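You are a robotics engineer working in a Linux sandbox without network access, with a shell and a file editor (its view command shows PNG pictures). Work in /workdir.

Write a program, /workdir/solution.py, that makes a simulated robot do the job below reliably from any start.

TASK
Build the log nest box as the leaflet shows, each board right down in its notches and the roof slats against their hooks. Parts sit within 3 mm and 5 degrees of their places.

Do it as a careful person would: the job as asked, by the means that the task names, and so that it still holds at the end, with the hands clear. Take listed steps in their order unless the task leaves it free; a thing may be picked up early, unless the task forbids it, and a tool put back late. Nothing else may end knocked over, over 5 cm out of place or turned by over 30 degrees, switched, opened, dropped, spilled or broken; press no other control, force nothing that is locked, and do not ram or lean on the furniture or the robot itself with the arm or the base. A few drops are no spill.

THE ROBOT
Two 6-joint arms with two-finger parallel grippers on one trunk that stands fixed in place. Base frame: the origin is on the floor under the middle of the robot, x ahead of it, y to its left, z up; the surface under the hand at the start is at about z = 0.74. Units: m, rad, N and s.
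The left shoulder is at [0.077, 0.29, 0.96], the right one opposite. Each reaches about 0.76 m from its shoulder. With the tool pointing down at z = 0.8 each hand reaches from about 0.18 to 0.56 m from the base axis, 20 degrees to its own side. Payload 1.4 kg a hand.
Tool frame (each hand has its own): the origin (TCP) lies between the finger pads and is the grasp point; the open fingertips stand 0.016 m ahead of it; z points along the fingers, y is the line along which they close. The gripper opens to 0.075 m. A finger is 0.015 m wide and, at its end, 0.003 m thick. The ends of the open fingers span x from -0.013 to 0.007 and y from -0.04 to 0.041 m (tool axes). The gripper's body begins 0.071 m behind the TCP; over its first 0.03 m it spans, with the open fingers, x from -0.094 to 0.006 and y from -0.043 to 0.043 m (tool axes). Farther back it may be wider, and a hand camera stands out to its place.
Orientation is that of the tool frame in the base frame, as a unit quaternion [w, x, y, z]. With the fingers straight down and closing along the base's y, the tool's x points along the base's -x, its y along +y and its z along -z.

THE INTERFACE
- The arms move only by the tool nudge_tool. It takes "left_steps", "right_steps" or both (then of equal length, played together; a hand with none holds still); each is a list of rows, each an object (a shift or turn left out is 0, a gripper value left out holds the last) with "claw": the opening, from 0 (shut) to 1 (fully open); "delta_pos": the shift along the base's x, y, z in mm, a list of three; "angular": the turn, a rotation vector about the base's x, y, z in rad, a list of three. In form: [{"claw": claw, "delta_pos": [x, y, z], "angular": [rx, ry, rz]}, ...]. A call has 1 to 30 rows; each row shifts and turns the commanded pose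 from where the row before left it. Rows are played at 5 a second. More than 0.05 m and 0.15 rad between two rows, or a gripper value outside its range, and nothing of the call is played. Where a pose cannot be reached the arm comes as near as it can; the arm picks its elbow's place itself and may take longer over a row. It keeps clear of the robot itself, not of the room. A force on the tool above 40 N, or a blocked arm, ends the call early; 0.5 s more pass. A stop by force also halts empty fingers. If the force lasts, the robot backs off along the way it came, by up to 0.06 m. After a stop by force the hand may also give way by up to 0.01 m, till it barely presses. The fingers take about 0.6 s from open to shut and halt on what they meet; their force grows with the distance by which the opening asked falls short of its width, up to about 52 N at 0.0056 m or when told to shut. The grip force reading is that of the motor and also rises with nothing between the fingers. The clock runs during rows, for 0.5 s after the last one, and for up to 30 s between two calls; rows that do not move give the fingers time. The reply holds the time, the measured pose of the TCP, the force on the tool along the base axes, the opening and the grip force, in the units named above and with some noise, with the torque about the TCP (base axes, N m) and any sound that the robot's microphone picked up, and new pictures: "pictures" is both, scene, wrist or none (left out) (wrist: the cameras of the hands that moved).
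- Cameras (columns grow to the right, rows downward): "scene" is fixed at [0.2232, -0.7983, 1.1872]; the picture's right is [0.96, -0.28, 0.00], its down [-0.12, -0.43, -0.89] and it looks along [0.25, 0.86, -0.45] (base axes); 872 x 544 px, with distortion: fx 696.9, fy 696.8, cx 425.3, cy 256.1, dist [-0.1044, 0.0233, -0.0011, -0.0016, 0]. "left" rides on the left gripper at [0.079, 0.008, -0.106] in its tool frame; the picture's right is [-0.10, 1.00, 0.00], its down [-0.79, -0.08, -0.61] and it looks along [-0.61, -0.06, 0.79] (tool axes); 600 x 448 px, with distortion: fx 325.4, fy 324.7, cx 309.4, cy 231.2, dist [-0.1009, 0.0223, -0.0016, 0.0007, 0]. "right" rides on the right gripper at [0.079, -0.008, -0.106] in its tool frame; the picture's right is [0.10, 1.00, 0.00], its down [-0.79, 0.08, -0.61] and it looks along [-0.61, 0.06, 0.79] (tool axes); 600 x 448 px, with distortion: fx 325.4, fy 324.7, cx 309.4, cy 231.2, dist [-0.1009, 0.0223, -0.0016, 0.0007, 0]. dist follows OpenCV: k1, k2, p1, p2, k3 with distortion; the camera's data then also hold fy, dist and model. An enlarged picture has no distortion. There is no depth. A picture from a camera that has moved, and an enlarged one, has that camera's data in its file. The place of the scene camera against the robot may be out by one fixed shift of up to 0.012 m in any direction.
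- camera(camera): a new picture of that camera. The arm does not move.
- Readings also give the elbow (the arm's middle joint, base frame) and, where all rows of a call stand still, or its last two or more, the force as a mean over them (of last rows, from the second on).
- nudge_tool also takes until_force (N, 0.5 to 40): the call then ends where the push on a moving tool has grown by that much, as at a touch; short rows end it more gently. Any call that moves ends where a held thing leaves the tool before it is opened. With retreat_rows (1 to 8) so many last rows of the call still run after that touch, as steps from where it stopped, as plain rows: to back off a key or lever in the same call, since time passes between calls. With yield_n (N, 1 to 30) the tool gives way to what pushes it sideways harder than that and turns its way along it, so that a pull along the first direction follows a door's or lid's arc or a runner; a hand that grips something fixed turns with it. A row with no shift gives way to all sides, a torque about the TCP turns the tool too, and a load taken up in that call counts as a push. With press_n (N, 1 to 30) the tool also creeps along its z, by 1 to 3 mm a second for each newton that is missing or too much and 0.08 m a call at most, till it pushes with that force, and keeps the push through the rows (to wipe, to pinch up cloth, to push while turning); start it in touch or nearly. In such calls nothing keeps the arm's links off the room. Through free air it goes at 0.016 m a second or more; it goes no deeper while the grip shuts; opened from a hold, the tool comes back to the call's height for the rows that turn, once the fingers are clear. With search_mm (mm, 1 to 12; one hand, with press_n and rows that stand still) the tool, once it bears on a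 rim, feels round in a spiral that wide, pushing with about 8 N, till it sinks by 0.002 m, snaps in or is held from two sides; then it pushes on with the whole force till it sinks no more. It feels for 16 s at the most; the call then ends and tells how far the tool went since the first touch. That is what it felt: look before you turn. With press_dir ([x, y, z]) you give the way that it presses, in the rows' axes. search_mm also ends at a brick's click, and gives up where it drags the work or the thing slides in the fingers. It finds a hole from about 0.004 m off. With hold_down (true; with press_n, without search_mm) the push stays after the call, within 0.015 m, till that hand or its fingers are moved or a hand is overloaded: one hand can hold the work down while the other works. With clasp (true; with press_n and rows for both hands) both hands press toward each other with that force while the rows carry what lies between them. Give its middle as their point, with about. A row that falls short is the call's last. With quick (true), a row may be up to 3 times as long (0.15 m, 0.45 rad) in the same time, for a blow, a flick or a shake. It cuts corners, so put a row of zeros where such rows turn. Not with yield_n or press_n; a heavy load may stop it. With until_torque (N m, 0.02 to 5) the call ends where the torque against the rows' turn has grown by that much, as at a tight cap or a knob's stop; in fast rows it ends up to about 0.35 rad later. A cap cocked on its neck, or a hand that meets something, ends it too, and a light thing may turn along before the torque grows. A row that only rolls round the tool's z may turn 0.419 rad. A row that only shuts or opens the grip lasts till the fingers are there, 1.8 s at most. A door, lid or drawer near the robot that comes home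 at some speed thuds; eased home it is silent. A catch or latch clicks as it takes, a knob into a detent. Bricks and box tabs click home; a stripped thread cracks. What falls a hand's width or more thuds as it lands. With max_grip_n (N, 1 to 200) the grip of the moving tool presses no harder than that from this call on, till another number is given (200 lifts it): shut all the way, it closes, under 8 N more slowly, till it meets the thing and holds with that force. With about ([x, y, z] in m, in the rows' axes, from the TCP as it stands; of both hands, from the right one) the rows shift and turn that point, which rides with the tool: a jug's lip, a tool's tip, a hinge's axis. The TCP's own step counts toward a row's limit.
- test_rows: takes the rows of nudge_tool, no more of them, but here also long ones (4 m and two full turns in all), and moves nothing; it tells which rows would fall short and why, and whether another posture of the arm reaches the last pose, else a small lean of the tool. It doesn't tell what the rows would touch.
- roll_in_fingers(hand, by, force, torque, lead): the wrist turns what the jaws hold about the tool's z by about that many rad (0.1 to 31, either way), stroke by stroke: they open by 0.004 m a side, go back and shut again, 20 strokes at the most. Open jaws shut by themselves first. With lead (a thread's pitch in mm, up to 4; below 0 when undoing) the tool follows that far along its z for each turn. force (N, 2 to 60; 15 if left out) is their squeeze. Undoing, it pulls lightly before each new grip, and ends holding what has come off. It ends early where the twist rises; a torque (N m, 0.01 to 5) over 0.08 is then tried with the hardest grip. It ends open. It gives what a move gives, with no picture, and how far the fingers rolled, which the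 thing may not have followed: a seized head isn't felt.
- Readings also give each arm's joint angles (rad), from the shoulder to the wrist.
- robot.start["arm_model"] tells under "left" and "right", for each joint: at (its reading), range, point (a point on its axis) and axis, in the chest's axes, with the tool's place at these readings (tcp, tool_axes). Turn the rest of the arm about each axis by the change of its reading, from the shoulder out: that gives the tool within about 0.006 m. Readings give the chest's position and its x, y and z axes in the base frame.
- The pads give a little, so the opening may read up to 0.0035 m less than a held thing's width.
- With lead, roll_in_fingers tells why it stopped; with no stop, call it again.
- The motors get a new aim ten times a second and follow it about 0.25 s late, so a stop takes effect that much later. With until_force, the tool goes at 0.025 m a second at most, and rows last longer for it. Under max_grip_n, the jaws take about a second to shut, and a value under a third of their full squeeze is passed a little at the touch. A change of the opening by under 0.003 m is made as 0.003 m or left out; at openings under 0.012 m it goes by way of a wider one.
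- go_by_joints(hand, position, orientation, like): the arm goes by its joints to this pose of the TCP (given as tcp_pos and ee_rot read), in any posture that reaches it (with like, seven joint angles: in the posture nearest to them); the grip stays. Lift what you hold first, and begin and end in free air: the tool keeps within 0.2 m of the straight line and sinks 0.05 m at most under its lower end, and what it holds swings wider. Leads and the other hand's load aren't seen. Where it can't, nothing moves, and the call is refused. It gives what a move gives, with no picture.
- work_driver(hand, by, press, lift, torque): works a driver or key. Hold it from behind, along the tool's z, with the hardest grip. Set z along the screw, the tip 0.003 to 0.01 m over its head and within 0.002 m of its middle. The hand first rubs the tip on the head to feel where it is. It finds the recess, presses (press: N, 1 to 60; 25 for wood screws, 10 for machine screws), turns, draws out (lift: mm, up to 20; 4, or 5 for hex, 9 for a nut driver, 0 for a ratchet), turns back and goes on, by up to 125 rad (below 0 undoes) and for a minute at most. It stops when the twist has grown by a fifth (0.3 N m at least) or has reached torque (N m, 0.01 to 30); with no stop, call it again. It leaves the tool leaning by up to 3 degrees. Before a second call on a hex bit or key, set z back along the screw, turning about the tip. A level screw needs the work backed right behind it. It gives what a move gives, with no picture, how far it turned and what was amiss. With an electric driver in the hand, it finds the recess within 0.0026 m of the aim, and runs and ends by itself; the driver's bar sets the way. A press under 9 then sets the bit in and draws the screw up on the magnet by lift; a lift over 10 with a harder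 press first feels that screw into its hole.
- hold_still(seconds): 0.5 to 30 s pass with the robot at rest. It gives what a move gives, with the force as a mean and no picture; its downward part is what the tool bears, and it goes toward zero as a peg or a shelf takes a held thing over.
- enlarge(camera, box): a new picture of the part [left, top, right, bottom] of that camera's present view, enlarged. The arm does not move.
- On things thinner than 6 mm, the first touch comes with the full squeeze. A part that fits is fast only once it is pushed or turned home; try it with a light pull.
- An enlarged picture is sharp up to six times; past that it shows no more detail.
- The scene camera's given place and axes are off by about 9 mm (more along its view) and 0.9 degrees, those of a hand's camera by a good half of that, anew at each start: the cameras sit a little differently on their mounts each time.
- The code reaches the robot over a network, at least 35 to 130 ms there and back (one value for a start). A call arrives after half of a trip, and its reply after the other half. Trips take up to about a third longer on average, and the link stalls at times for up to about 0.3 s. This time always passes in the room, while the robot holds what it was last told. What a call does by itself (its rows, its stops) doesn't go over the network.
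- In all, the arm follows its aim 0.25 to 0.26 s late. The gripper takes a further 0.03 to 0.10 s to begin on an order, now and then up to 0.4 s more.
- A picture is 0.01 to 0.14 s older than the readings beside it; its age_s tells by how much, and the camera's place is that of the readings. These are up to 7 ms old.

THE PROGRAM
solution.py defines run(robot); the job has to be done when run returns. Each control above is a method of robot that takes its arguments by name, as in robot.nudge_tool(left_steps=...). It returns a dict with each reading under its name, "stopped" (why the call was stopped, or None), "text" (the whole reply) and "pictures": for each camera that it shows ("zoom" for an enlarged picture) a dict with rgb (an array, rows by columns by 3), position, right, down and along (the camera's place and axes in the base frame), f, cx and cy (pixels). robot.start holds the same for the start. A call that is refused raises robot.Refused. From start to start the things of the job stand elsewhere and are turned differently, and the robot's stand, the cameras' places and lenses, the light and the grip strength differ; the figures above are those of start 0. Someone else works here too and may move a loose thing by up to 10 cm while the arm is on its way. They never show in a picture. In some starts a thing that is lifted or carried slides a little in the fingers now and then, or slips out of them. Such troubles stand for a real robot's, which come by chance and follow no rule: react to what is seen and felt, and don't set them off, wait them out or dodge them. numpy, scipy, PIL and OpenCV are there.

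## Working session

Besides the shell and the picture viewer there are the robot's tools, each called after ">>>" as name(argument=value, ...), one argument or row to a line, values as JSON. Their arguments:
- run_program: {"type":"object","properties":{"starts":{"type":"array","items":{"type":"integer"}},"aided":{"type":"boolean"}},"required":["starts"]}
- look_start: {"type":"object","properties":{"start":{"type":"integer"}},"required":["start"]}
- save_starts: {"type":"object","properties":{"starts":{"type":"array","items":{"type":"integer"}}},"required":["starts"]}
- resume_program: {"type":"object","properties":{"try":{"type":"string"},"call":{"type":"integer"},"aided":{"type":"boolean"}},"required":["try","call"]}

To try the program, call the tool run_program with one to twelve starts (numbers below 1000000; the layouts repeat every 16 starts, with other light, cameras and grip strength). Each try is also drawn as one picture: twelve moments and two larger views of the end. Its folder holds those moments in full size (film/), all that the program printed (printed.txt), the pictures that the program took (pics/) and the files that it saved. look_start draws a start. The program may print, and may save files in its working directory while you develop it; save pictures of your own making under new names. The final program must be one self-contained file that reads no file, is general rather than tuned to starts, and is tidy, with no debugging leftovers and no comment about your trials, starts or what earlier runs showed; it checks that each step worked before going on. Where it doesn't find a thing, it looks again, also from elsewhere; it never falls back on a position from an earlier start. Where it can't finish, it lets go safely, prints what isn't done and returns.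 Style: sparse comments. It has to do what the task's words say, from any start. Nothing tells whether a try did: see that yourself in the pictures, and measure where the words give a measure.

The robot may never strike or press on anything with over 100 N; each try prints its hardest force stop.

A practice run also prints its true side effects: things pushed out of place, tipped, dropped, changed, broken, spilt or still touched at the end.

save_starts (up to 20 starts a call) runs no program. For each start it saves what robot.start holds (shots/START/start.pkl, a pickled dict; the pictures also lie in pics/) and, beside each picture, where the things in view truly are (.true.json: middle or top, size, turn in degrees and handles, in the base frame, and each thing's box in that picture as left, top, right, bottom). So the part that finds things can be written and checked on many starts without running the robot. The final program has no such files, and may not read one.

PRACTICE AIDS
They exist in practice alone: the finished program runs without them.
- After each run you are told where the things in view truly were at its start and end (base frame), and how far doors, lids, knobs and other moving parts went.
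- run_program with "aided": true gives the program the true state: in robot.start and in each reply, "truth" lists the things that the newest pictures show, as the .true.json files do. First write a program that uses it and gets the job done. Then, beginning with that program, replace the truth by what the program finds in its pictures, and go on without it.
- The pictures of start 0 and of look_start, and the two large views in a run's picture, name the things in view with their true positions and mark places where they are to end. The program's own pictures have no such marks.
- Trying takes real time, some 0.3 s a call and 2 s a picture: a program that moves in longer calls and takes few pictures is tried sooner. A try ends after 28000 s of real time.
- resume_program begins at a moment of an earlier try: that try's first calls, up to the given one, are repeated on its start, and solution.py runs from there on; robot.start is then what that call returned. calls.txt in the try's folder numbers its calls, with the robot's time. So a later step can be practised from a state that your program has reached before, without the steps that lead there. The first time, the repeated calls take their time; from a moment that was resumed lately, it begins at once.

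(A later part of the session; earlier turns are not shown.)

```bash
cd /workdir && cat src/h_build.py
```

```text
# ---------------------------------------------------------------- the job

ENTRY, JUT, PATIENCE, SIDEWAYS = 0.032, 0.0016, 14, (0, 1, 3, 4, 5)
LOOKOUTS = [(0.30, 0.12, 0.97, -25, 0), (0.42, 0.16, 0.97, -40, -10), (0.44, 0.36, 0.97, 20, -10), (0.26, 0.36, 0.97, 0, 0)]
REST = (0.22, 0.5, 0.97, 45, 0)
SPOTS = [np.array([x, y, MAT]) for x in (0.27, 0.42, 0.57) for y in np.arange(-0.42, 0.43, 0.14)]
NEARBY = np.array(list(itertools.product(np.arange(-3, 4) * 0.7 * MM, repeat=2)))


def stance(arm, x, y, z, yaw, lean):
    return level(x, arm.sign * y, z, arm.sign * yaw * DEG) @ DOWN @ turn(Y * lean * DEG)


def misfit(part, slot):
    """How a part on the floor is off its slot, in the slot's axes, and the twin pose that it is nearest to."""
    errors = [difference(inv(slot.local) @ part.local @ twin, np.eye(4)) for twin in part.shape.twins]
    k = np.argmin([norm(e[3:]) for e in errors])
    return errors[k], part.shape.twins[k]


def unseated(part):
    error = misfit(part, part.slot)[0]
    return norm(error[:3]) > 0.005 or norm(error[3:]) > 4 * DEG


@contextlib.contextmanager
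def attempt(arm, tool):
    """Makes the arm reluctant to go for this tool pose again if what follows fails."""
    try:
        yield
    except Slipped:
        arm.setbacks.append(tool)
        raise


class Builder:
    def __init__(self, robot):
        self.robot, self.bench = robot, Bench(robot)
        self.arms, self.belief, self.look = self.bench.arms, self.bench.belief, self.bench.look

    @property
    def floor(self):
        return max((p for p in self.bench.parts if p.shape is FLOOR), key=lambda p: p.trust, default=None)

    def sitting(self, slot):
        return next((p for p in self.bench.parts if p.slot is slot), None)

    def open_slots(self):
        return [slot for slot in SLOTS if not self.sitting(slot)]

    def loose(self, *shapes):
        return [p for p in self.bench.parts if p.shape in (shapes or PICKUPS) and not p.slot and p.trust > 15]

    def obstacles(self, *apart):
        return [p for p in self.bench.parts if not isinstance(p.parent, Arm) and p not in apart]

    def walls(self):
        return [self.floor] + [p for p in self.bench.parts if p.slot and p.shape is not SLAT]

    def coming(self, shape, stages=9):
        """What will have been added to the house, within so many stages, before a part of this shape has its turn."""
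        slots = list(itertools.takewhile(lambda s: s.shape is not shape, self.open_slots())) if self.floor else []
        return [Body(s.shape, self.floor.T @ s.local) for s in slots if s.stage < slots[0].stage + stages and shape is not FLOOR]

    # ------------------------------------------------------------ going and looking

    def travel(self, arm, goal, gap=None):
        hand, other = make_hand(round(max(arm.gap, gap or 0) / MM)), self.bench.other(arm)
        obstacles = self.obstacles() + other.bodies(other.T) + [other.held] * bool(other.held)
        stopped = arm.move(*find_route(arm, goal, hand, obstacles, self.bench.inland), gap=gap)
        if arm.held:
            self.belief.blur(arm.held, scatter((2, 0.1, 2), (0.3, 3, 0.2)))
            self.check_hold(arm)
        if stopped:
            raise Slipped(f"the {arm.side} arm was stopped: {stopped}")

    def park(self, arm):
        if norm(arm.T[:3, 3] - stance(arm, *REST)[:3, 3]) > 0.03:
            self.travel(arm, stance(arm, *REST))

    def make_way(self, arm, *places):
        """Parks the other arm unless it is well to its own side of these places."""
        other = self.bench.other(arm)
        if any(other.sign * (other.T[1, 3] - T[1, 3]) < 0.22 for T in places):
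            self.park(other)

    def watch(self, arm, part):
        """Looks at a part that one hand works on with the other hand's camera, which shows what the first cannot: depth."""
        other, points = self.bench.other(arm), apply(part.T, part.shape.corners)
        tool = find_outlook(other, points, self.obstacles() + arm.bodies(arm.T))
        if tool is None:
            return False
        if norm(tool - other.T) > 0:
            if DEBUG: DEBUG('  outlook', tool)
            try:
                self.travel(other, tool, 0.075)
            except Slipped:
                other.setbacks.append(tool)
                return False
        before = part.T
        seen = self.bench.watch(other, part)
        if DEBUG: DEBUG('  watch', seen, difference(inv(before) @ part.T, np.eye(4)) / np.repeat([MM, DEG], 3))
        return seen

    def survey(self):
        for arm in self.arms:
            self.look(arm, fingers=True)
        for arm in self.arms:
            self.park(self.bench.other(arm))
            for lookout in LOOKOUTS:
                with contextlib.suppress(Slipped):
                    self.travel(arm, stance(arm, *lookout))
                self.look(arm, search=True, fingers=True)
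        self.bench.prune()
        self.bench.last_lost = np.array([0.6, 0, MAT])
        if DEBUG: DEBUG('survey', *[s.name for s in self.bench.missing()])

    def inspect(self, spot):
        """Looks at a spot from close by with the hand that is better placed for it."""
        for distance in (0.23, 0.33):
            views = [find_vantage(arm, spot, distance, self.obstacles()) + (arm,) for arm in self.arms]
            _, tool, arm = min(views, key=lambda v: v[0] + 3 * bool(v[2].held))
            if DEBUG: DEBUG('inspect', spot / MM, arm.side, tool)
            if tool is not None:
                self.park(self.bench.other(arm))
                self.travel(arm, tool, None if arm.held else 0.075)
                self.look(arm, search=True)
                return

    def search(self):
        """Looks over the table until no part is missing, beginning where one was lost."""
        first, self.bench.last_lost = self.bench.last_lost, None
        spots = SPOTS if first is None else [np.r_[first[:2], MAT]] + sorted(SPOTS, key=lambda s: norm(s - first))
        for spot in spots:
            if not self.bench.missing():
                break
            self.inspect(spot)
        self.bench.prune()
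        self.bench.last_lost = None

    # ------------------------------------------------------------ taking and letting go

    def check_hold(self, arm):
        if arm.gap < arm.width - 0.005:
            part, arm.held = arm.held, None
            self.bench.forget(part)
            raise Slipped(f"a {part.shape.name} slipped out of the {arm.side} hand")

    def reach(self, hold, part, away):
        """Goes to a part, looks at it once more, and sets the fingers at it. Returns the tool's goal."""
        arm, grasp, twin = hold
        planned = part.T @ twin @ grasp.tool
        with attempt(arm, planned):
            self.travel(arm, away(planned, HOVER), grasp.opening)
        seen = self.look(arm, focus=part)
        tool = part.T @ twin @ grasp.tool
        if DEBUG: DEBUG('take', arm.side, part.shape.name, part.T, 'tool', tool, 'moved', difference(tool, planned)[:3] / MM)
        with attempt(arm, tool):
            if part not in seen:
                raise Slipped(f"the {part.shape.name} is not where it was")
        if norm(difference(tool, planned)[:3]) > 0.012:
            raise Slipped(f"the {part.shape.name} has moved")
        arm.glide(away(tool, 0.03), away(tool, 0.011))
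        for gain in (1.0, 0.8):
            if arm.miss(tool) > 0.0012:
                arm.allow_for_lag(gain)
                arm.glide(tool)
        return tool

    def grasp(self, hold, part, away):
        arm, grasp, twin = hold
        tool = self.reach(hold, part, away)
        with attempt(arm, tool):
            error = difference(inv(arm.T) @ part.T @ twin, inv(grasp.tool))
            if arm.miss(tool) < 0.005:
                arm.grip(0)
            if DEBUG: DEBUG('  gap', arm.gap / MM, error[:3] / MM, error[3:] / DEG)
            if not -0.004 < arm.gap - grasp.width < 0.003:
                arm.grip(grasp.opening)
                arm.glide(away(tool, HOVER))
                raise Slipped(f"the fingers missed the {part.shape.name}")
        local = nudged(inv(grasp.tool), error * [1, 0, 1, 0.3, 1, 0])
        self.bench.attach(part, arm, local, scatter((1.5, 0.3, 1.5), (1, 1.5, 0.4)))
        arm.held, arm.width, part.doubts, part.slot = part, arm.gap, 0, None

    def take(self, hold, part):
        self.make_way(hold.arm, part.T)
        self.grasp(hold, part, raised)
        hold.arm.glide(raised(hold.arm.T, HOVER + 0.002))
        self.check_hold(hold.arm)

    def meeting(self, giver, part, local, gap, places):
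        """Plans to pass a part on, given each arm's costs of placing it."""
        taker, shape = self.bench.other(giver), part.shape
        costs = closeness(shape, local, gap) + hold_costs(shape, places)[self.arms.index(taker)]
        if np.isinf(costs).all():
            return np.inf, None, None
        return find_meeting(giver, taker, shape, local, costs, self.obstacles(part), self.bench.peril)

    def hand_over(self, giver, tool, hold):
        part = giver.held
        self.make_way(giver, tool)
        with attempt(giver, tool):
            self.travel(giver, tool)
            self.look(giver)
            self.grasp(hold, part, backed)
        giver.held = None
        giver.grip(giver.width + 0.009)
        giver.glide(backed(giver.T, 1.5 * HOVER))
        self.belief.blur(part, scatter((2, 0.1, 2), (0.3, 3, 0.2)))
        self.park(giver)

    def release(self, arm, parent, margin, covariance):
        part, arm.held = arm.held, None
        self.bench.attach(part, parent, inv(parent.T) @ part.T if parent else part.T, covariance)
        arm.grip(arm.width + margin)
        arm.glide(raised(arm.T, HOVER))
        return part

    def set_down(self, arm, T):
        """Stands what the hand holds on the mat."""
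        self.make_way(arm, T)
        with attempt(arm, T @ inv(arm.held.local)):
            self.travel(arm, raised(T @ inv(arm.held.local), HOVER))
        self.look(arm)
        tool = T @ inv(arm.held.local)
        arm.glide(raised(tool, 0.015))
        arm.glide(raised(tool, -0.003), step=0.006)
        self.check_hold(arm)
        part = self.release(arm, None, 0.016, scatter((4, 4, 2), (1.5, 1.5, 2)))
        self.look(arm)
        if DEBUG: DEBUG('set down', part.T, T)

    def put_aside(self, arm):
        """Lays what the hand holds on a free part of the mat, if it can within reach of both hands."""
        part, other, obstacles = arm.held, self.bench.other(arm), self.obstacles() + self.coming(arm.held.shape)
        sites = sites_on_mat(np.arange(0.3, 0.53, 0.025), np.arange(-0.35, 0.36, 0.025), np.arange(0, 360, 20))
        poses = (sites[:, None, None] @ np.array(part.shape.rests)[:, None] @ part.shape.twins).reshape(-1, 4, 4)
        tools = poses @ inv(part.local)
        costs = strain(arm, tools, 0.008) + 4 * (tools[:, 2, 2] + 1) + 5 * np.abs(poses[:, 1, 3]) + 2 * self.bench.peril(poses)
        poses, tools, costs = (a[np.isfinite(costs)] for a in (poses, tools, costs))
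        costs += 6 * (1 - self.bench.bare(part, poses))
        some = np.flatnonzero(clearance(part.shape, poses, obstacles) > 0.015)
        if not len(some):
            raise Slipped(f"there is no room to lay the {part.shape.name} down")
        some = some[np.argsort(costs[some])]
        some = np.r_[some[:300], RANDOM.permutation(some[300:])[:300]]
        costs[some] += np.minimum(crowding(arm, arm.width + 0.02, tools[some], obstacles, MAT - 0.006), HOPELESS)
        some = some[np.argsort(costs[some])[:30]]
        costs[some] += [min(grasp_costs(other, part.shape, T, obstacles).min(), 4) for T in poses[some]]
        self.set_down(arm, poses[some[costs[some].argmin()]])

    def shove(self, parts):
        """Pushes one of some parts that are hemmed in along its length, to where it can be taken."""
        options = [(HOPELESS, None, None, None)]
        for part in parts:
            shape, obstacles = part.shape, self.obstacles(part)
            starts = [grasp_costs(arm, shape, part.T, self.obstacles(), SHOVES) for arm in self.arms]
            for (k, twin), way in itertools.product(enumerate(shape.twins), (0.03, 0.05, 0.075, 0.1)):
                path = part.T @ twin @ pose(np.outer(np.linspace(0, way, 5), X))
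                room = clearance(shape, path, obstacles)
                if np.isinf(np.min(starts, 0)[k]).all() or room.min() < min(room[0], 0) - 0.004:
                    continue
                after = min(grasp_costs(arm, shape, path[-1], obstacles, PICKUPS).min() for arm in self.arms)
                after += 10 * way + 60 * max(0.06 - self.bench.inland(path)[-1], 0)
                for arm, costs in zip(self.arms, starts):
                    costs = after + costs[k] + sum(0.3 * grasp_costs(arm, shape, T, obstacles, SHOVES)[0] for T in path[2::2])
                    options.append((costs.min(), Hold(arm, SHOVES[shape][costs.argmin()], twin), part, way))
        cost, hold, part, way = min(options, key=lambda option: option[0])
        if DEBUG: DEBUG('shove', cost, way)
        if not hold:
            raise Slipped(f"no {parts[0].shape.name} can be taken")
        self.make_way(hold.arm, part.T)
        tool, toward = self.reach(hold, part, raised), (part.T @ hold.twin)[:3, 0]
        tool = pose(toward * (way + clearance(hold.arm.hand.shape, [tool], [part]))) @ tool
        hold.arm.glide(tool, tool, step=0.008)
        hold.arm.glide(raised(pose(-0.005 * toward) @ hold.arm.T, HOVER))
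        self.bench.attach(part, None, pose(toward * way) @ part.T, scatter((6, 5, 0.5), (0.5, 0.5, 5), part.T))
        self.look(hold.arm)

    def site_floor(self):
        """Moves the floor to where both arms can build on it, unless it lies well enough."""
        floor = self.floor
        sites = sites_on_mat(np.arange(0.27, 0.5, 0.01), np.arange(-0.12, 0.13, 0.01), np.arange(0, 180, 7.5))
        clutter = 1500 * (1 - np.concatenate([self.bench.bare(floor, some) for some in np.array_split(sites, 20)]))
        some = np.argsort(clutter + RANDOM.uniform(0, 3, len(sites)))[:400]
        some = some[clearance(FLOOR, sites[some], self.obstacles(floor)) > 0.008]
        sites = np.concatenate([[floor.T], sites[some]])
        picks = [grasp_costs(arm, FLOOR, floor.T, self.obstacles(floor)) for arm in self.arms]
        places = [reach_costs(arm, FLOOR, sites) for arm in self.arms]
        ways = np.array([a[:, None] + b[:, None] for a, b in zip(picks, places)]).swapaxes(0, 1)
        askew = floor.T[2, 2] < math.cos(1.3 * DEG)
        costs = site_costs(self.arms, sites, self.loose()) + np.r_[20 * askew, 4 + clutter[some] + 0.5 * ways[1:].min((1, 2, 3, 4))]
        best = costs.argmin()
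        if DEBUG: DEBUG('sites', len(sites), floor.T, costs[0], sites[best], costs[best])
        if best:
            a, pick, place, g = np.unravel_index(ways[best].argmin(), ways[best].shape)
            self.take(Hold(self.arms[a], GRASPS[FLOOR][g], FLOOR.twins[pick]), floor)
            self.set_down(self.arms[a], sites[best] @ FLOOR.twins[place])
< truncated lines 302-361 >
...ns @ inv(arm.held.local)
        return strain(arm, tools, -0.003) + np.minimum(crowding(arm, arm.width + 0.009, tools, self.walls(), least=0), 15)

    def approach(self, arm, tool):
        """Brings the held part close over its seat, once both have been seen."""
        part, floor = arm.held, self.floor
        self.travel(arm, tool(HOVER))
        for height in (ENTRY, None):
            seen = part in self.look(arm)
            if height:
                self.belief.blur(part, scatter((3, 0.1, 3), (0.3, 3, 0.2)))
            seen |= self.watch(arm, part)
            self.check_hold(arm)
            if DEBUG: self.floor and DEBUG('  hover' if height else '  entry', seen, difference(inv(tool(0) @ part.local) @ part.T, np.eye(4))[:3] / MM)
            if not seen or floor.doubts or floor is not self.floor:
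                raise Slipped(f"the {part.shape.name} or the house is not where it should be")
            if height:
                arm.allow_for_lag(0.8)
                arm.glide(tool(height))
        for heights in ((28, 26, 24, 22), (19, 17), (14, 12)):
            arm.line_up(tool(0), heights)

    def press_home(self, arm, slot, tool):
        """Lowers the held part. Where it catches on a rim, eases it up and tries a little to the side."""
        part, misses, engaged, aside = arm.held, [], 0, (0, 0)
        while len(misses) < 7:
            arm.glide(tool(-0.004 if part.shape is SLAT else -0.007, aside), step=0.006)
            self.look_after_touch(arm, part, slot)
            off = difference(inv(tool(0) @ part.local) @ part.T, np.eye(4))
            if DEBUG: DEBUG('  down', off[:3] / MM, off[3:] / DEG, 'play', (inv(self.floor.T @ slot.local) @ self.seat(slot))[:2, 3] / MM)
            height = off[2] + 0.05 * abs(off[4])
            engaged += height < 0.0065
            if self.floor.doubts or norm(off[:2]) > 0.007:
                break
            if engaged > 2 or height < 0.003 and (part.shape is not SLAT or abs(off[0] - 0.5 * MM) < 1.2 * MM):
                return
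            misses.append(off[:2])
            aside = min(NEARBY, key=lambda a: (norm(a) / 0.0015) ** 2 + sum(2.5 * 0.5 ** (norm(a - m) / MM) ** 2 for m in misses))
            arm.allow_for_lag(0.9, SIDEWAYS)
            arm.glide(*[tool(height + 0.01, aside)] * 2, step=0.008)
        arm.allow_for_lag(0.5, SIDEWAYS)
        arm.glide(raised(arm.T, HOVER - min(height, 0.02)))
        raise Slipped(f"the {part.shape.name} would not go down")

    def square(self, arm, slot):
        """Draws the house upright, within the play of its notches, by the part that is still held."""
        lean, start = (arm.held.T - self.floor.T @ slot.local)[:3, 3] * [1, 1, 0], arm.T
        arm.allow_for_lag(0, SIDEWAYS)
        for push in (0.0015, 0.003, 0.0045):
            if norm(lean) > 0.0008 and (lean + (arm.T - start)[:3, 3]) @ lean > 0.0002 * norm(lean):
                if DEBUG: DEBUG('  square', lean @ (self.floor.T @ slot.local)[:3, :3] / MM)
                arm.glide(pose(-lean * (1 + push / norm(lean)) - 0.002 * Z) @ start)

    def place(self, arm, slot):
        part = arm.held
        twin = part.shape.twins[self.placing_costs(arm, slot).argmin()]
        aim = shift(y=slot.spare) @ twin @ shift(-0.5 * MM if part.shape is SLAT else 0.2 * MM)

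        def tool(height, aside=(0, 0)):
            return raised(self.seat(slot) @ aim @ shift(*aside) @ inv(part.local), height)

        self.make_way(arm, tool(0))
        with attempt(arm, tool(0)):
            self.approach(arm, tool)
            self.press_home(arm, slot, tool)
        if part.shape is SLAT:
            self.release(arm, self.floor, 0.009, scatter((1.2, 3, 1.2), 1.2, slot.local))
            part.correct(np.r_[-misfit(part, slot)[0][1] * slot.local[:3, 1], 0, 0, 0])
        else:
            self.square(arm, slot)
            self.release(arm, self.floor, 0.016, scatter(1.2, 1.2))
        self.look_after_touch(arm, part, slot)
        if DEBUG: DEBUG('  placed', misfit(part, slot)[0][:3] / MM, misfit(part, slot)[0][3:] / DEG, part.doubts, self.floor.T)
        if part.shape is SLAT and not part.doubts and 0.0026 < abs(misfit(part, slot)[0][0]) < 0.015:
            self.tap(part, slot)
            self.look_after_touch(arm, part, slot)
        self.verify(part, slot)

    def tap(self, part, slot):
        """Pushes in the end of a slat that sticks out, a little at a time."""
        error, twin = misfit(part, slot)
        twin = twin @ SLAT.twins[int(error[0] > 0)]
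        costs = np.sum([[grasp_costs(arm, SLAT, part.T @ twin @ shift(way), obstacles, SHOVES)[0] for arm in self.arms]
                        for way, obstacles in ((0, self.obstacles()), (0.008, self.walls()))], 0)
        part.taps += 1
        if np.isinf(costs.min()):
            return
        a, g = np.unravel_index(costs.argmin(), costs.shape)
        arm, toward = self.arms[a], (part.T @ twin)[:3, 0]
        self.make_way(arm, part.T)
        tool = self.reach(Hold(arm, SHOVES[SLAT][g], twin), part, raised)
        way = clearance(arm.hand.shape, [tool], [part])[0] - 0.002
        for _ in range(10):
            tool = pose(way * toward) @ tool
            arm.allow_for_lag(0.8)
            arm.glide(tool, step=0.004)
            self.belief.blur(part, scatter((1.5, 0.2, 0.1), 0.1, part.local))
            arm.flex(0.3, 0.1)
            self.look(arm)
            left = (self.floor.T @ slot.local - part.T)[:3, 3] @ toward
            if DEBUG: DEBUG('  tap', left / MM, clearance(arm.hand.shape, [arm.T], [part])[0] / MM, difference(arm.T, tool)[:3] @ (part.T @ twin)[:3, :3] / MM)
            if left < 0.0008:
                break
            way = min(0.7 * left, 0.0015)
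        arm.glide(pose(-0.006 * toward) @ tool, raised(pose(-0.008 * toward) @ tool, HOVER))

    def choose(self, slots, parts):
        """The next slot to fill, the part for it, and each arm's costs of picking and placing it."""
        slots = [s for s in slots if s.shape is slots[0].shape]
        shape, stage, floor = slots[0].shape, slots[0].stage, self.floor
        picks = [np.array([grasp_costs(arm, shape, p.T, self.obstacles(p), PICKUPS) for p in parts]) for arm in self.arms]
        places = [np.array([grasp_costs(arm, shape, floor.T @ s.local, self.walls()) if s.stage == stage
                            else reach_costs(arm, shape, floor.T @ s.local) for s in slots]) for arm in self.arms]
        near = np.array([max(0.4 - norm(p.T[:2, 3] - floor.T[:2, 3]), 0) + 9 * (p.parent is floor) for p in parts])
        costs = transfer_costs([c.min(1) for c in picks], [c.min(1) for c in places])
        due = np.array([s.stage == stage for s in slots])
        dread = np.outer(near, [2 * s.stage - 20 for s in slots]) + 9 * HOPELESS * (costs >= HOPELESS) * due
        pairs = [(i, j) for i, j in zip(*linear_sum_assignment(costs + dread)) if due[j] and costs[i, j] < HOPELESS]
        if not pairs:
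            return None
        i, j = max(pairs, key=lambda pair: near[pair[0]])
        if DEBUG: DEBUG('choose', shape.name, stage, costs[i, j])
        return slots[j], parts[i], [c[i] for c in picks], [c[j].min(0) for c in places]

    def fill(self, slot, part, picks, places):
        """Takes a part so that it can go straight to its slot, or else to the other hand."""
        grasps, picks, count = PICKUPS[part.shape], np.array(picks), len(GRASPS[part.shape])
        onward = np.full(picks.shape[::2], 5 * HANDOVER)
        onward[:, :count] = np.minimum(places, 4 * HANDOVER)
        for a, g in zip(*np.unravel_index(np.argsort(picks.min(1), None)[:60], onward.shape)):
            if picks[a, :, g].min() + HANDOVER + 1 < (picks.min(1) + onward).min():
                meeting = self.meeting(self.arms[a], part, inv(grasps[g].tool), grasps[g].width, places)
                onward[a, g] = min(onward[a, g], HANDOVER + 0.5 * meeting[0])
        costs = picks + onward[:, None]
        a, twin, g = np.unravel_index(costs.argmin(), costs.shape)
        self.take(Hold(self.arms[a], grasps[g], part.shape.twins[twin]), part)
        self.deliver(self.arms[a], [slot])

    def deliver(self, arm, slots):
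        """Fits the held part into one of these slots if this hold will do; else passes it on, or lays it down."""
        part = arm.held
        slots = [s for s in slots if s.shape is part.shape]
        if slots:
            costs = [self.placing_costs(arm, s).min() for s in slots]
            places = [np.min([grasp_costs(a, part.shape, self.floor.T @ s.local, self.walls()) for s in slots], (0, 1))
                      for a in self.arms if min(costs) > HANDOVER]
            if min(costs) < np.min(places, initial=HOPELESS) + HANDOVER + 1:
                return self.place(arm, slots[np.argmin(costs)])
            self.look(arm)
            _, tool, hold = self.meeting(arm, part, part.local, arm.gap, places)
            if hold:
                return self.hand_over(arm, tool, hold)
        self.put_aside(arm)

    def remove(self, part):
        """Takes a part in the easiest way and lays it down where there is room."""
        costs = np.array([grasp_costs(arm, part.shape, part.T, self.obstacles(part), PICKUPS) for arm in self.arms])
        if np.isinf(costs.min()):
            return self.shove([part])
        a, twin, g = np.unravel_index(costs.argmin(), costs.shape)
        self.take(Hold(self.arms[a], PICKUPS[part.shape][g], part.shape.twins[twin]), part)
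        self.put_aside(self.arms[a])

    def threatened(self, part):
        """Whether the growing house is about to put a part out of reach."""
        coming = self.coming(part.shape, 1)
        if not coming or norm(part.T[:2, 3] - self.floor.T[:2, 3]) > 0.24:
            return False
        now, later = (np.min([grasp_costs(arm, part.shape, part.T, self.obstacles(part) + more, PICKUPS) for arm in self.arms])
                      for more in ([], coming))
        return later > max(now + 0.5, 3.2)

    def fetch(self, slots, parts):
        urgent = next(filter(self.threatened, self.loose()), None)
        if DEBUG: urgent and DEBUG('rescue', urgent.shape.name)
        if urgent:
            return self.remove(urgent)
        for _ in range(2):
            choice = self.choose(slots, parts)
            if choice:
                return self.fill(*choice)
            self.inspect(RANDOM.choice(parts).T[:3, 3])
            if not self.floor or not set(parts) <= set(self.loose()):
                return
        self.shove(parts)

    def strays(self):
        """What lies on the house without a seat or over an empty one, topmost first."""
        stage = min((s.stage for s in self.open_slots()), default=9)
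        parts = [p for p in self.obstacles() if p.parent and (not p.slot or p.slot.stage > stage)]
        return sorted(parts, key=lambda p: (-KIT.index(p.shape), -p.T[2, 3]))

    def doubted(self):
        return [p for p in self.obstacles() if p.doubts and not self.bench.buried(p)]

    def step(self):
        for part in self.reseat():
            self.inspect(part.T[:3, 3])
            self.verify(part, part.slot)
        holding, slots, strays = [arm for arm in self.arms if arm.held], self.open_slots(), self.strays()
        if self.doubted():
            part = max(self.doubted(), key=lambda p: p.T[2, 3])
            self.inspect(part.T[:3, 3])
            if part.doubts > (3 if part.parent else 7):
                self.bench.forget(part)
        elif holding:
            self.deliver(holding[0], [s for s in slots if s.stage == slots[0].stage and self.floor and not strays])
        elif not slots:
            for part in self.jutting():
                self.tap(part, part.slot)
        elif self.bench.last_lost is not None:
            self.search()
        elif strays and (strays[1:] or strays[0].slot or strays[0].shape is not slots[0].shape):
            self.remove(strays[0])
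        elif not self.floor or not self.loose(slots[0].shape):
            self.search()
            if not self.floor or not self.loose(slots[0].shape):
                raise Slipped(f"no {slots[0].shape.name if self.floor else FLOOR.name} was found")
        elif len(self.bench.family(self.floor)) == 1 and norm(difference(self.floor.T, self.bench.site) * [1, 1, 1, 0.5, 0.5, 0.05]) > 0.012:
            self.site_floor()
        else:
            self.fetch(slots, strays or self.loose(slots[0].shape))

    def jutting(self):
        slats = [p for p in self.bench.parts if p.slot and p.shape is SLAT]
        return [p for p in slats if abs(misfit(p, p.slot)[0][0]) > JUT + 0.3 * MM * p.taps]

    def whole(self):
        """Whether every part is in its place, once the house has been looked over from two sides."""
        for side in (-1, 1):
            if not self.open_slots():
                for part in self.bench.family(self.floor):
                    if part.shape is SLAT and side < 0:
                        self.belief.blur(part, scatter((1, 0.3, 0.2), 0.1, part.local))
                self.inspect(apply(self.floor.T, [0.03 * side, 0, 0.15]))
        if DEBUG: self.open_slots() or DEBUG('end', *[misfit(self.sitting(s), s)[0][:3] / MM for s in SLOTS[10:]])
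        return not (self.open_slots() or self.jutting() or self.doubted() or any(unseated(self.sitting(s)) for s in SLOTS))

    def build(self):
        """Works on until the house is whole, or until many steps in a row have not brought it further."""
        fewest, patience = len(SLOTS), PATIENCE
        while patience:
            patience -= 1
            try:
                if self.whole():
                    return
                self.step()
            except Exception as trouble:
                if DEBUG: DEBUG('TROUBLE', trouble if isinstance(trouble, Slipped) else print('BUG') or traceback.format_exc())
                print(trouble)
            if len(self.open_slots()) < fewest:
                fewest, patience = len(self.open_slots()), PATIENCE

    def lower(self, arm):
        """Brings what the hand holds straight down onto whatever is under it."""
        height = lowest(arm.held.shape, arm.held.T) - MAT
        arm.glide(shift(z=-height) @ arm.T, step=0.006, until_force=15)
        self.release(arm, None, 0.016, ANYHOW)

    def wind_up(self):
        """Lays down what is still held, takes the hands away and tells what is left undone."""
        for arm in sorted(self.arms, key=lambda a: bool(a.held)):
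            for action in [self.put_aside] * 3 + [self.lower] + [self.park] * 2:
                    if arm.held or action == self.park:
                        action(arm)
        left = collections.Counter(slot.shape.name for slot in self.open_slots())
        print("Not in place: " + ", ".join(f"{n} {name}" for name, n in left.items()) if left else "The nest box is built.")


def run(robot):
    builder = Builder(robot)
    try:
        builder.survey()
        builder.build()
    finally:
        builder.wind_up()
```

```bash
cd /workdir && cat src/e_arm.py src/d_belief.py
```

```text
# ---------------------------------------------------------------- one arm

class Slipped(Exception):
    """A step did not go as planned; the scene has to be looked at again."""


class Arm:
    """Moves one hand to true poses. Its errors: joint offsets, sag per N m, backlash, the base's place, and the rest."""
    OFFSET, SAG, LASH, BASE, REST = slice(0, 6), slice(6, 12), slice(12, 18), slice(18, 24), slice(24, 30)
    USUAL = 1e-3 * np.ravel([[0, 0, 0, 55, 0, 0], [0, 0.8, 1, 12, 4, 0], [-2, 0, 0, 0, -1, 0], [15, 0, -2, 0, -7, 0], [0] * 6])
    SPREAD = 1e-3 * np.ravel([[20, 15, 15, 35, 50, 50], [0, 1, 1.5, 6, 5, 0], [1.5, 0, 0, 0, 1, 1], [7, 7, 6, 6, 6, 0],
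                              [1.2, 1.2, 1.2, 5, 5, 5]])
    parent = None

    def __init__(self, robot, side, belief):
        start = robot.start
        self.robot, self.side, self.belief = robot, side, belief
        self.sign = 1 if side == "left" else -1
        self.chain = Chain(start["arm_model"][side], start["chest position"])
        self.errors, self.lash, self.trim = self.USUAL.copy(), np.zeros(6), np.zeros(6)
        self.held, self.width, self.mat, self.setbacks, self.adrift = None, 0.0, (None, 0), [], False
        self.read = self.command = self.reading(start)
        self.q, self.gap, self.T = self.chain.inverse(self.read), start[side + "_finger_gap"], self.truly(self.read)
        self.mount = inv(self.read) @ camera_pose(start["pictures"][side])
        belief.add(self, np.diag(self.SPREAD ** 2))
        self.camera = belief.add(Body(None, self.T @ self.mount, self), scatter((3, 3, 7), 0.35, self.mount))
        first = View(start["pictures"][side], self.camera)
        self.lens = first.f, first.centre, first.size

    def reading(self, reply):
        return pose(reply[self.side + "_tcp_pos"], Rotation.from_quat(np.roll(reply[self.side + "_ee_rot"], -1)).as_matrix())

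    def load(self, q):
        """Roughly the torque that gravity puts on each joint."""
        T, points, axes = self.chain.frames(q)
        places = np.array([points[1:3].mean(0), points[2:4].mean(0), points[4], apply(T, [-0.04, 0, -0.12])])
        weights = np.outer([13.0, 9.0, 4.5, 10.0], -Z)
        return np.array([np.cross(places[k:] - p, weights[k:]).sum(0) @ a for k, p, a in zip((0, 0, 1, 2, 3, 3), points, axes)])

    def bent(self, q):
        return q + self.errors[self.OFFSET] + self.errors[self.SAG] * self.load(q) + self.errors[self.LASH] * self.lash

    def truly(self, read):
        q = self.chain.inverse(read)
        T = nudged(read, difference(self.chain.forward(self.bent(q)), self.chain.forward(q)))
        return nudged(T, carry(T[:3, 3] - self.chain.point[0]) @ self.errors[self.BASE] + self.errors[self.REST])

    def aim(self, T):
        """What the readings say when the tool is truly at T."""
        read = T
        for _ in range(3):
            read = nudged(read, difference(T, self.truly(read)))
        return read

    def joints_for(self, T):
        """Roughly the joint readings at any array of true poses, and the reach that each leaves to spare."""
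        q, reach = self.chain.solve(pose(-self.errors[self.BASE][:3]) @ T)
        return q - self.bent(self.q) + self.q, reach

    def poses_for(self, q):
        return pose(self.errors[self.BASE][:3]) @ self.chain.forward(q + self.bent(self.q) - self.q)

    def slack(self, T, spare=0.012):
        """How far true poses stay from the joints' ends, from the shoulder, and from a straight elbow."""
        q, reach = self.joints_for(T)
        out = np.linalg.norm((T @ np.r_[self.chain.wrist_in_tool, 1])[..., :2] - self.chain.point[0, :2], axis=-1)
        # The robot limits the joints by their readings; their stops limit the true angles.
        error = self.bent(self.q) - self.q
        low, high = self.chain.low + np.maximum(0.02 - error, 0), self.chain.high - np.maximum(0.02 + error, 0)
        return np.min([reach - spare, out - 0.17, 0.2 * np.minimum(q - low, high - q).min(-1)], 0)

    def reluctance(self, T):
        """A cost for tool poses like those at which something has gone wrong before."""
        gaps = [np.linalg.norm((T - bad)[..., :3, :] * [4, 4, 4, 70], axis=(-2, -1)) for bad in self.setbacks]
        return sum(5 * np.exp(-gap ** 2 / 2) for gap in gaps)

    @property
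    def hand(self):
        return Body(make_hand(round(self.gap / MM)), self.T)

    def bodies(self, T):
        """The hand and the forearm with the tool at T."""
        return [Body(self.hand.shape, T)] + [Body(LIMB, pose(p)) for p in self.chain.forearm(T[None])[:, 0]]

    def levers(self):
        T, points, axes = self.chain.frames(self.bent(self.q))
        J = np.c_[np.cross(axes, T[:3, 3] - points), axes].T
        return np.c_[J, J * self.load(self.q), J * self.lash, carry(T[:3, 3] - points[0]), np.eye(6)]

    def correct(self, d):
        self.errors += d

    def refresh(self):
        self.T = self.truly(self.read)

    def sense(self, read):
        """Takes a new reading; the part of the error that no joint explains fades with the way gone."""
        d, q = difference(read, self.read), self.chain.inverse(read)
        keep = np.ones(30)
        keep[self.REST] = math.exp(-norm(d[:3]) / 0.2 - norm(d[3:]))
        self.errors *= keep
        self.belief.blur(self, np.diag(self.SPREAD ** 2 * (1 - keep ** 2)), keep)
        self.lash = np.clip(self.lash + (q - self.q) / 0.004, -1, 1)
        self.read, self.q = read, q
        self.belief.refresh()

    def flex(self, mm, degrees):
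        """Allows for bending that the readings don't show."""
        self.belief.blur(self, block_diag(np.zeros((24, 24)), scatter(mm, degrees)))

    def view(self, spot=None):
        """A new picture of all that the camera sees, or of what is around a spot."""
        f, centre, size = self.lens
        box = np.array([[0, 0], size])
        if spot is not None:
            ray = apply(inv(self.camera.T), spot)
            half = min(0.125 * f / ray[2], size[1] / 2)
            box = np.clip(centre + f * ray[:2] / ray[2], half, size - half) + [[-half], [half]]
        picture = self.robot.enlarge(camera=self.side, box=box.astype(int).ravel().tolist())["pictures"]["zoom"]
        self.sense(camera_pose(picture) @ inv(self.mount))
        view = View(picture, self.camera, self.hand.shape)
        self.mat = view.balance(*self.mat)
        return view

    def play(self, poses, gap=None, **options):
        """Runs through commanded poses, a row each. Returns why it stopped early, if it did."""
        for first in range(0, len(poses), 30):
            rows, command = [], self.command
            for T in poses[first:first + 30]:
                d, command = difference(T, command), T
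                rows.append({"delta_pos": (d[:3] / MM).tolist(), "angular": d[3:].tolist()})
                if gap is not None:
                    rows[-1]["claw"] = min(gap / 0.075, 1.0)
            reply = self.robot.nudge_tool(**{self.side + "_steps": rows}, **options)
            self.command, self.gap = command, reply[self.side + "_finger_gap"]
            self.sense(self.reading(reply))
            if reply["stopped"] or "out of reach" in reply["text"]:
                self.command, self.adrift = self.read, not reply["stopped"]
                return reply["stopped"] or "out of reach"
        return None

    def anchor(self):
        """After a row has fallen short, the robot's own aim is not known; this sets it anew."""
        quaternion, like = np.roll(Rotation.from_matrix(self.command[:3, :3]).as_quat(), 1), np.insert(self.q, 2, 0)
        with contextlib.suppress(self.robot.Refused):
            reply = self.robot.go_by_joints(hand=self.side, position=self.command[:3, 3].tolist(),
                                            orientation=quaternion.tolist(), like=like.tolist())
            self.sense(self.reading(reply))
            self.command, self.adrift = self.read if reply["stopped"] else self.command, False

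    def rows(self, joints, step):
        """Commanded poses along straight legs in joint space, easing in and out of the whole way."""
        joints = np.array(joints)
        fine = np.vstack([np.linspace(a, b, 8, endpoint=False) for a, b in zip(joints, joints[1:])] + [joints[-1]])
        poses = self.chain.forward(fine)
        moves = np.array([difference(b, a) for a, b in zip(poses, poses[1:])])
        way = np.cumsum(np.maximum(np.linalg.norm(moves[:, :3], axis=1) / step, np.linalg.norm(moves[:, 3:], axis=1) / 0.13))
        count = int(way[-1] + 1.7)
        sizes = np.minimum(1.0, 0.55 * (1 + np.minimum(np.arange(count), np.arange(count)[::-1])))
        sizes = sizes if sizes.sum() >= way[-1] else np.r_[sizes[:1], 1.0, sizes[1:]]
        marks = np.cumsum(sizes) / sizes.sum() * way[-1]
        return self.chain.forward(np.transpose([np.interp(marks, np.r_[0, way], column) for column in fine.T]))

    def move(self, *stations, step=0.04, gap=None):
        """Goes through true poses by the joints."""
        self.trim = np.zeros(6)
        if self.adrift:
            self.anchor()
        joints = [self.chain.inverse(T) for T in [self.command] + [self.aim(T) for T in stations]]
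        return self.play(self.rows(np.clip(joints, self.chain.low + 0.01, self.chain.high - 0.01), step), gap)

    def glide(self, *stations, step=0.012, gap=None, **options):
        """Goes through true poses in straight lines."""
        poses = [self.command]
        for T in stations:
            goal = nudged(self.aim(T), self.trim)
            d = difference(goal, poses[-1])
            poses += between(poses[-1], goal, 1 + int(max(norm(d[:3]), 0.25 * norm(d[3:])) / step))
        return self.play(poses[1:], gap, **options)

    def miss(self, T):
        d = difference(T, self.T)
        return norm(d[:3] * [1, 1, 0.4]) + 0.04 * norm(d[3:])

    def allow_for_lag(self, gain=1.0, axes=(0, 1, 2, 3, 4, 5)):
        """Lets later glides make up for how far friction and weight now keep the tool from its command."""
        self.trim[list(axes)] = np.clip(gain * difference(self.command, self.read), -0.012, 0.012)[list(axes)]

    def line_up(self, T, heights):
        """Comes down toward a true pose by these heights, until the tool is on the line that leads there."""
        for height in heights:
            self.allow_for_lag()
            self.glide(raised(T, height * MM))
            d = difference(T, self.T)
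            aside = np.cross(d[:3], (raised(T, 1.0) - T)[:3, 3])
            if DEBUG: DEBUG('  line', height, d[:3] @ (T @ self.held.local)[:3, :3] / MM, d[3:] / DEG)
            if math.hypot(norm(aside), 0.05 * d[5]) < 0.0007:
                break
        self.allow_for_lag(0.9)

    def grip(self, gap, **options):
        return self.play([self.command], gap, **options)


# ---------------------------------------------------------------- what is known, and how well

class Belief:
    """A Kalman filter over the arms' errors and the poses of cameras and parts. Parents come before their riders."""

    def __init__(self):
        self.sizes, self.P = {}, np.zeros((0, 0))

    def block(self, thing):
        start = sum(self.sizes[t] for t in itertools.takewhile(lambda t: t is not thing, self.sizes))
        return slice(start, start + self.sizes[thing])

    def add(self, thing, covariance):
        self.sizes[thing], self.P = len(covariance), block_diag(self.P, covariance)
        return thing

    def drop(self, thing):
        block = self.block(thing)
        self.P = np.delete(np.delete(self.P, block, 0), block, 1)
        del self.sizes[thing]

    def blur(self, thing, covariance, keep=1.0):
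        block = self.block(thing)
        self.P[block] *= np.reshape(keep, (-1, 1))
        self.P[:, block] *= keep
        self.P[block, block] += covariance

    def sway(self, shares, covariance):
        """Blurs several things by one common motion, of which each takes its share."""
        J = np.zeros((len(self.P), 6))
        for thing, share in shares.items():
            J[self.block(thing)] = share * np.eye(6)
        self.P += J @ covariance @ J.T

    def refresh(self):
        for thing in self.sizes:
            thing.refresh()

    def spread(self, thing):
        """How unsure a body's place on its parent is (m)."""
        return math.sqrt(np.diag(self.P)[self.block(thing)][:3].sum())

    def jacobian(self, thing):
        J = np.zeros((6, len(self.P)))
        J[:, self.block(thing)] = thing.levers()
        return J + carry(thing.T[:3, 3] - thing.parent.T[:3, 3]) @ self.jacobian(thing.parent) if thing.parent else J

    def between(self, thing, other):
        """The covariance of one thing's pose as seen from another."""
        J = self.jacobian(thing) - carry(thing.T[:3, 3] - other.T[:3, 3]) @ self.jacobian(other)
        return J @ self.P @ J.T

    def prior(self, things):
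        """The things' joint prior, as poses, covariance and the gain that leads back to the state."""
        found = [t.T for t in things]
        self.refresh()
        means, J = [t.T for t in things], np.vstack([self.jacobian(t) for t in things])
        for thing, T in zip(things, found):
            thing.T = T
        S = J @ self.P @ J.T
        return means, S, np.linalg.solve(S, J @ self.P).T

    def absorb(self, things, covariance):
        """Takes in the poses that the things have been fitted to, and their covariance."""
        means, S, gain = self.prior(things)
        step = gain @ np.concatenate([difference(t.T, T) for t, T in zip(things, means)])
        self.P -= gain @ (S - covariance) @ gain.T
        self.P = (self.P + self.P.T) / 2
        for thing in self.sizes:
            thing.correct(step[self.block(thing)])
        self.refresh()
```

```bash
cd /workdir && sed -n 300,365p src/h_build.py; cat src/b_shapes.py
```

```text
            self.take(Hold(self.arms[a], GRASPS[FLOOR][g], FLOOR.twins[pick]), floor)
            self.set_down(self.arms[a], sites[best] @ FLOOR.twins[place])
        self.bench.site = sites[best] @ FLOOR.twins[place] if best else floor.T

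    # ------------------------------------------------------------ fitting parts into the house

    def supports(self, slot):
        """The two parts that a slot's part rests on."""
        return [p for p in self.bench.parts if p.slot and p.slot.stage == min(slot.stage - 1, 5)]

    def seat(self, slot):
        """The slot's pose, following the play in the notches of the parts under it."""
        moved = np.zeros((2, 3))
        for part in itertools.filterfalse(unseated, self.supports(slot)):
            due, found = (inv(slot.local) @ T for T in (part.slot.local, part.local @ misfit(part, part.slot)[1]))
            end = int(due[0, 3] > 0)
            joint = np.array([0.104 * end - 0.052, 0, -0.015 * (slot.shape is BOARD)])
            moved[end] = apply(found @ inv(due), joint) - joint
        along, across = moved.mean(0)[:2] * [0.4 if slot.shape is SLAT else 1, 1]
        return self.floor.T @ slot.local @ level(along, across, 0, (moved[1, 1] - moved[0, 1]) / 0.104)

    def reseat(self):
        """Parts that were seen pressed out of their seats mostly fall back. Expects them there again, and returns them."""
        parts = [p for p in self.bench.parts if p.slot and unseated(p)]
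        for part in parts:
            if DEBUG: DEBUG('  reseat', part.shape.name, part.slot.stage, misfit(part, part.slot)[0] / np.repeat([MM, DEG], 3))
            self.bench.attach(part, part.parent, part.slot.local, scatter(1.5, 1.5))
        return parts

    def look_after_touch(self, arm, part, slot):
        self.reseat()
        self.belief.blur(self.floor, scatter((0.7, 0.7, 0), (0, 0, 0.4)))
        self.belief.sway({p: min(p.local[2, 3] / 0.115, 1.2) for p in self.bench.family(self.floor)[1:]}, scatter((0.8, 0.8, 0), 0))
        for lower in self.supports(slot):
            self.belief.blur(lower, scatter((0.3, 0.4, 0.2), (0.8, 0.1, 0.2), lower.local))
        if arm.held:
            self.check_hold(arm)
            self.belief.blur(arm.held, scatter((1, 0.1, 1), (0.3, 1.5, 0.2)))
        floor = self.floor
        arm.flex(1, 0.4)
        self.look(arm)
        if floor is not self.floor:
            raise Slipped("the floor is not where it was")
        self.watch(arm, part)

    def verify(self, part, slot):
        """Marks a part as fitted if it lies in its seat; looks again from elsewhere before saying that it does not."""
        for again in range(3):
            if again:
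                self.belief.blur(part, scatter(2.5, 2))
                self.inspect(part.T[:3, 3] + RANDOM.uniform(-0.03, 0.03, 3))
            off = difference(inv(self.seat(slot)) @ part.T @ misfit(part, slot)[1], np.eye(4)) + [0, 0, 1.5 * MM, 0, 0, 0]
            if DEBUG: again and DEBUG('  again', off[:3] / MM, off[3:] / DEG, part.doubts)
            if not part.doubts and np.all(np.abs(off) < [0.003, 0.0025, 0.0037, 3.5 * DEG, 2 * DEG, 2 * DEG]):
                part.slot = slot
                return
        part.slot = None
        raise Slipped(f"the {part.shape.name} does not sit right")

    def placing_costs(self, arm, slot):
        """For each twin pose of the held part."""
        tools = self.floor.T @ slot.local @ arm.held.shape.twins @ inv(arm.held.local)
        return strain(arm, tools, -0.003) + np.minimum(crowding(arm, arm.width + 0.009, tools, self.walls(), least=0), 15)

    def approach(self, arm, tool):
        """Brings the held part close over its seat, once both have been seen."""


# ---------------------------------------------------------------- shapes of the parts and the hand (mm)

SHADE = np.array([[1 / 3, 1, 0], [1 / 3, -1, 1], [1 / 3, 0, -1]])


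class Shape:
    """A union of convex pieces, the edges that a camera can see on it, and the ways in which it can lie.

    Its shades are ranges of log brightness, red over green and green over blue, all against the mat's.
    """

    def __init__(self, name, shades, pieces, edges=(), rests=(), count=1):
        self.name, self.count, self.shades = name, count, np.array(shades).T
        self.tone = np.r_[self.shades[1, 0] - 0.3, self.shades.mean(0)[1:]] @ np.linalg.inv(SHADE)
        self.edges = np.array(edges, float).reshape(-1, 2, 3) * MM
        hulls = [np.unique(np.round(ConvexHull(np.array(p, float) * MM).equations, 7), axis=0) for p in pieces]
        most = max(len(h) for h in hulls)
        self.planes = np.array([np.vstack([h] + [h[:1]] * (most - len(h))) for h in hulls])
        self.pieces = [np.array(p, float) * MM for p in pieces]
        self.corners = np.unique(np.vstack(self.pieces), axis=0)
        self.low, self.high = self.corners.min(0), self.corners.max(0)
        self.twins = np.array([np.eye(4), turn(Z * math.pi)])
        rolls = [turn(X * a * DEG) for a in rests]
        self.rests = [shift(z=-apply(R, self.corners)[:, 2].min()) @ R for R in rolls]

    def skin(self):
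        """Points all over the shape, about 12 mm apart."""
        lines = [np.linspace(a, b, int(norm(b - a) / 0.004) + 2)
                 for piece in self.pieces for a, b in itertools.combinations(piece, 2)]
        points = np.vstack([self.corners] + lines)
        first = np.unique(np.floor(points / 0.012), axis=0, return_index=True)[1]
        return points[np.union1d(first, np.arange(len(self.corners)))]

    def core(self):
        return np.vstack([p.mean(0) + k * (p - p.mean(0)) for p in self.pieces for k in (0.2, 0.45, 0.7)])

    def like(self, tone):
        shade = tone @ SHADE
        return np.all((shade > self.shades[0]) & (shade < self.shades[1]), -1)

    def distance(self, points):
        """A lower bound of each point's distance from the shape; negative inside."""
        return (self.planes[..., :3] @ points.T + self.planes[..., 3:]).max(1).min(0)


def extrude(profile, axis, a, b):
    return [np.insert(np.array(p, float), axis, w) for w in (a, b) for p in profile]


def outline(profile, axis, a, b):
    v, n = extrude(profile, axis, a, b), len(profile)
    return [(v[k + i], v[k + (i + 1) % n]) for k in (0, n) for i in range(n)] + [(v[i], v[n + i]) for i in range(n)]


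def rect(u0, u1, v0, v1):
    return [(u0, v0), (u1, v0), (u1, v1), (u0, v1)]


def mirrored(half):
    return half + [(-u, v) for u, v in reversed(half)]


def notch(z, inward, depth=10):
    """The profile of one notch in an edge at height z, from the middle of the board outward."""
    return [(44, z), (45.5, z + 1.5 * inward), (45.5, z + depth * inward),
            (58.5, z + depth * inward), (58.5, z + 1.5 * inward), (60, z)]


def log_pieces(z0, z1, web0, web1, y):
    spans = [(-45.5, 45.5, z0, z1), (58.5, 72, z0, z1), (-72, -58.5, z0, z1), (-72, 72, web0, web1)]
    return [extrude(rect(*s), 1, y - 6, y + 6) for s in spans]


def make_board():
    h = 19.8
    profile = mirrored(notch(-h, 1) + [(72, -h), (72, h)] + notch(h, -1)[::-1])
    pieces = log_pieces(-h, h, 10 - h, h - 10, 0)
    board = Shape("wall board", ((-0.8, 0.9), (0.125, 0.48), (0.06, 0.24)), pieces, outline(profile, 1, -6, 6), (0, 90), 10)
    board.twins = np.vstack([board.twins, board.twins @ turn(X * math.pi)])
    return board


def make_floor():
    plate, sill = rect(-81.7, 81.7, -81.7, 81.7), mirrored([(72, 15), (72, 35)] + notch(35, -1)[::-1])
    pieces, edges = [extrude(plate, 2, 0, 15)], outline(plate, 2, 0, 15)
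    for y in (-52, 52):
        pieces += log_pieces(15, 35, 15, 25, y)
        edges += outline(sill, 1, y - 6, y + 6)
    return Shape("floor", ((-0.6, 0.7), (0.23, 0.41), (0.13, 0.27)), pieces, edges, (0,))


def make_gable():
    hook = [(72, 8), (74.2, 8), (80.5, 20.5), (76.6, 23.4), (72, 17)]
    profile = mirrored(notch(0, 1) + [(72, 0)] + hook + [(6.5, 62.8), (6.5, 52.8)])
    halves = [[(6.5, 10), (72, 10), (72, 17), (6.5, 62.8)], hook, rect(58.5, 72, 0, 10)]
    flats = halves + [[(-u, v) for u, v in p] for p in halves] + [rect(-45.5, 45.5, 0, 10), rect(-6.5, 6.5, 10, 52.8)]
    pieces, shades = [extrude(p, 1, -6, 6) for p in flats], ((-0.3, 1.1), (0.03, 0.26), (-0.16, 0.09))
    return Shape("gable", shades, pieces, outline(profile, 1, -6, 6), (0, 90), 2)


def make_slat():
    plate, batten = rect(-76, 76, -19, 19), rect(-43.5, 43.5, -11, 11)
    pieces = [extrude(plate, 2, 0, 9.4), extrude(batten, 2, -4, 0)]
    return Shape("roof slat", ((-0.8, 0.6), (-0.33, -0.015), (0.035, 0.27)), pieces, outline(plate, 2, 0, 9.4), (0, 180), 4)


def make_ridge():
    cap, keel = [(-21, 24.6), (21, 24.6), (21, 33.2), (0, 40.6), (-21, 33.2)], mirrored(notch(0, 1, 8) + [(72, 0), (72, 24.6)])
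    pieces = [extrude(cap, 0, -78, 78)] + log_pieces(0, 24.6, 8, 24.6, 0)
    edges = outline(cap, 0, -78, 78) + outline(keel, 1, -6, 6)
    return Shape("ridge", ((-1.0, 0.35), (0.2, 0.39), (0.01, 0.125)), pieces, edges, (0, 58.6, 160.6))


@functools.lru_cache(None)
def make_hand(gap):
    """The gripper in its tool frame, open by gap. A finger's sections are (z, back, inner face, outer face)."""
    sections = [(16, -3.8, 0, 2.6), (9, -11.1, 0, 3.9), (-11, -28.6, 0.7, 7.4), (-48, -62.1, 3.2, 22.8), (-62, -72, 3.5, 25)]
    pieces, edges = [], []
    for side in (-1, 1):
        rings = [[(x, side * (gap / 2 + y), z) for x, y in rect(back, 6.7, inner, outer)]
                 for z, back, inner, outer in sections]
        pieces += [a + b for a, b in zip(rings, rings[1:])]
        edges += [(a[k], b[k]) for a, b in zip(rings, rings[1:4]) for k in range(3)] + [rings[0][1:3]]
    wide = max(gap / 2 + 25, 45)
    pieces += [extrude(rect(-94, 6.7, -wide, wide), 2, -100, -62), extrude(rect(-85, 0, -40, 40), 2, -210, -100),
               extrude(rect(52, 108, -30, 30), 2, -145, -92)]
    return Shape("hand", ((-0.9, -0.1), (0.08, 0.16), (-0.12, -0.04)), pieces, edges)


def make_solid(name, *boxes):
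    return Shape(name, make_hand(75).shades.T, [extrude(rect(*box[:4]), 2, *box[4:]) for box in boxes])


LIMB = make_solid("limb", (-38, 38, -38, 38, -38, 38))
TRUNK = make_solid("trunk", (-200, 160, -480, 480, 600, 868), (0, 118, 240, 360, 868, 1000), (0, 118, -360, -240, 868, 1000))
BOARD, FLOOR, GABLE, SLAT, RIDGE = KIT = make_board(), make_floor(), make_gable(), make_slat(), make_ridge()


class Body:
    """A shape at a pose, perhaps riding on a parent."""

    def __init__(self, shape, T, parent=None):
        self.shape, self.T, self.parent = shape, T, parent
        self.trust, self.doubts, self.taps, self.slot = 0.0, 0, 0, None
        self.local = inv(parent.T) @ T if parent else T

    def levers(self):
        return spun(self.parent.T) if self.parent else np.eye(6)

    def correct(self, d):
        self.local = nudged(self.local, d)

    def refresh(self):
        self.T = self.parent.T @ self.local if self.parent else self.local


def clearance(shape, poses, bodies):
    """For each pose of a shape, how far it stays from the bodies (0.03 m at most)."""
    poses = np.asarray(poses)
    room = np.full(len(poses), 0.03)
    reach = np.linalg.norm(shape.corners, axis=1).max() + 0.03
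    for body in bodies:
        box, local = body.shape, inv(body.T) @ poses
        close = np.flatnonzero(np.maximum(box.low - local[:, :3, 3], local[:, :3, 3] - box.high).max(1) < reach)
        points = shape.skin @ local[close, :3, :3].transpose(0, 2, 1) + local[close, None, :3, 3]
        near = np.nonzero(np.all((points > box.low - 0.03) & (points < box.high + 0.03), 2))
        np.minimum.at(room, close[near[0]], box.distance(points[near]))
    return room


def overlap(a, b):
    """Whether two bodies take up the same room."""
    if norm(a.T[:3, 3] - b.T[:3, 3]) > 0.2:
        return False
    inside = [np.mean(q.shape.distance(apply(inv(q.T) @ p.T, p.shape.core)) < 0) for p, q in ((a, b), (b, a))]
    return max(inside) > 0.08
```

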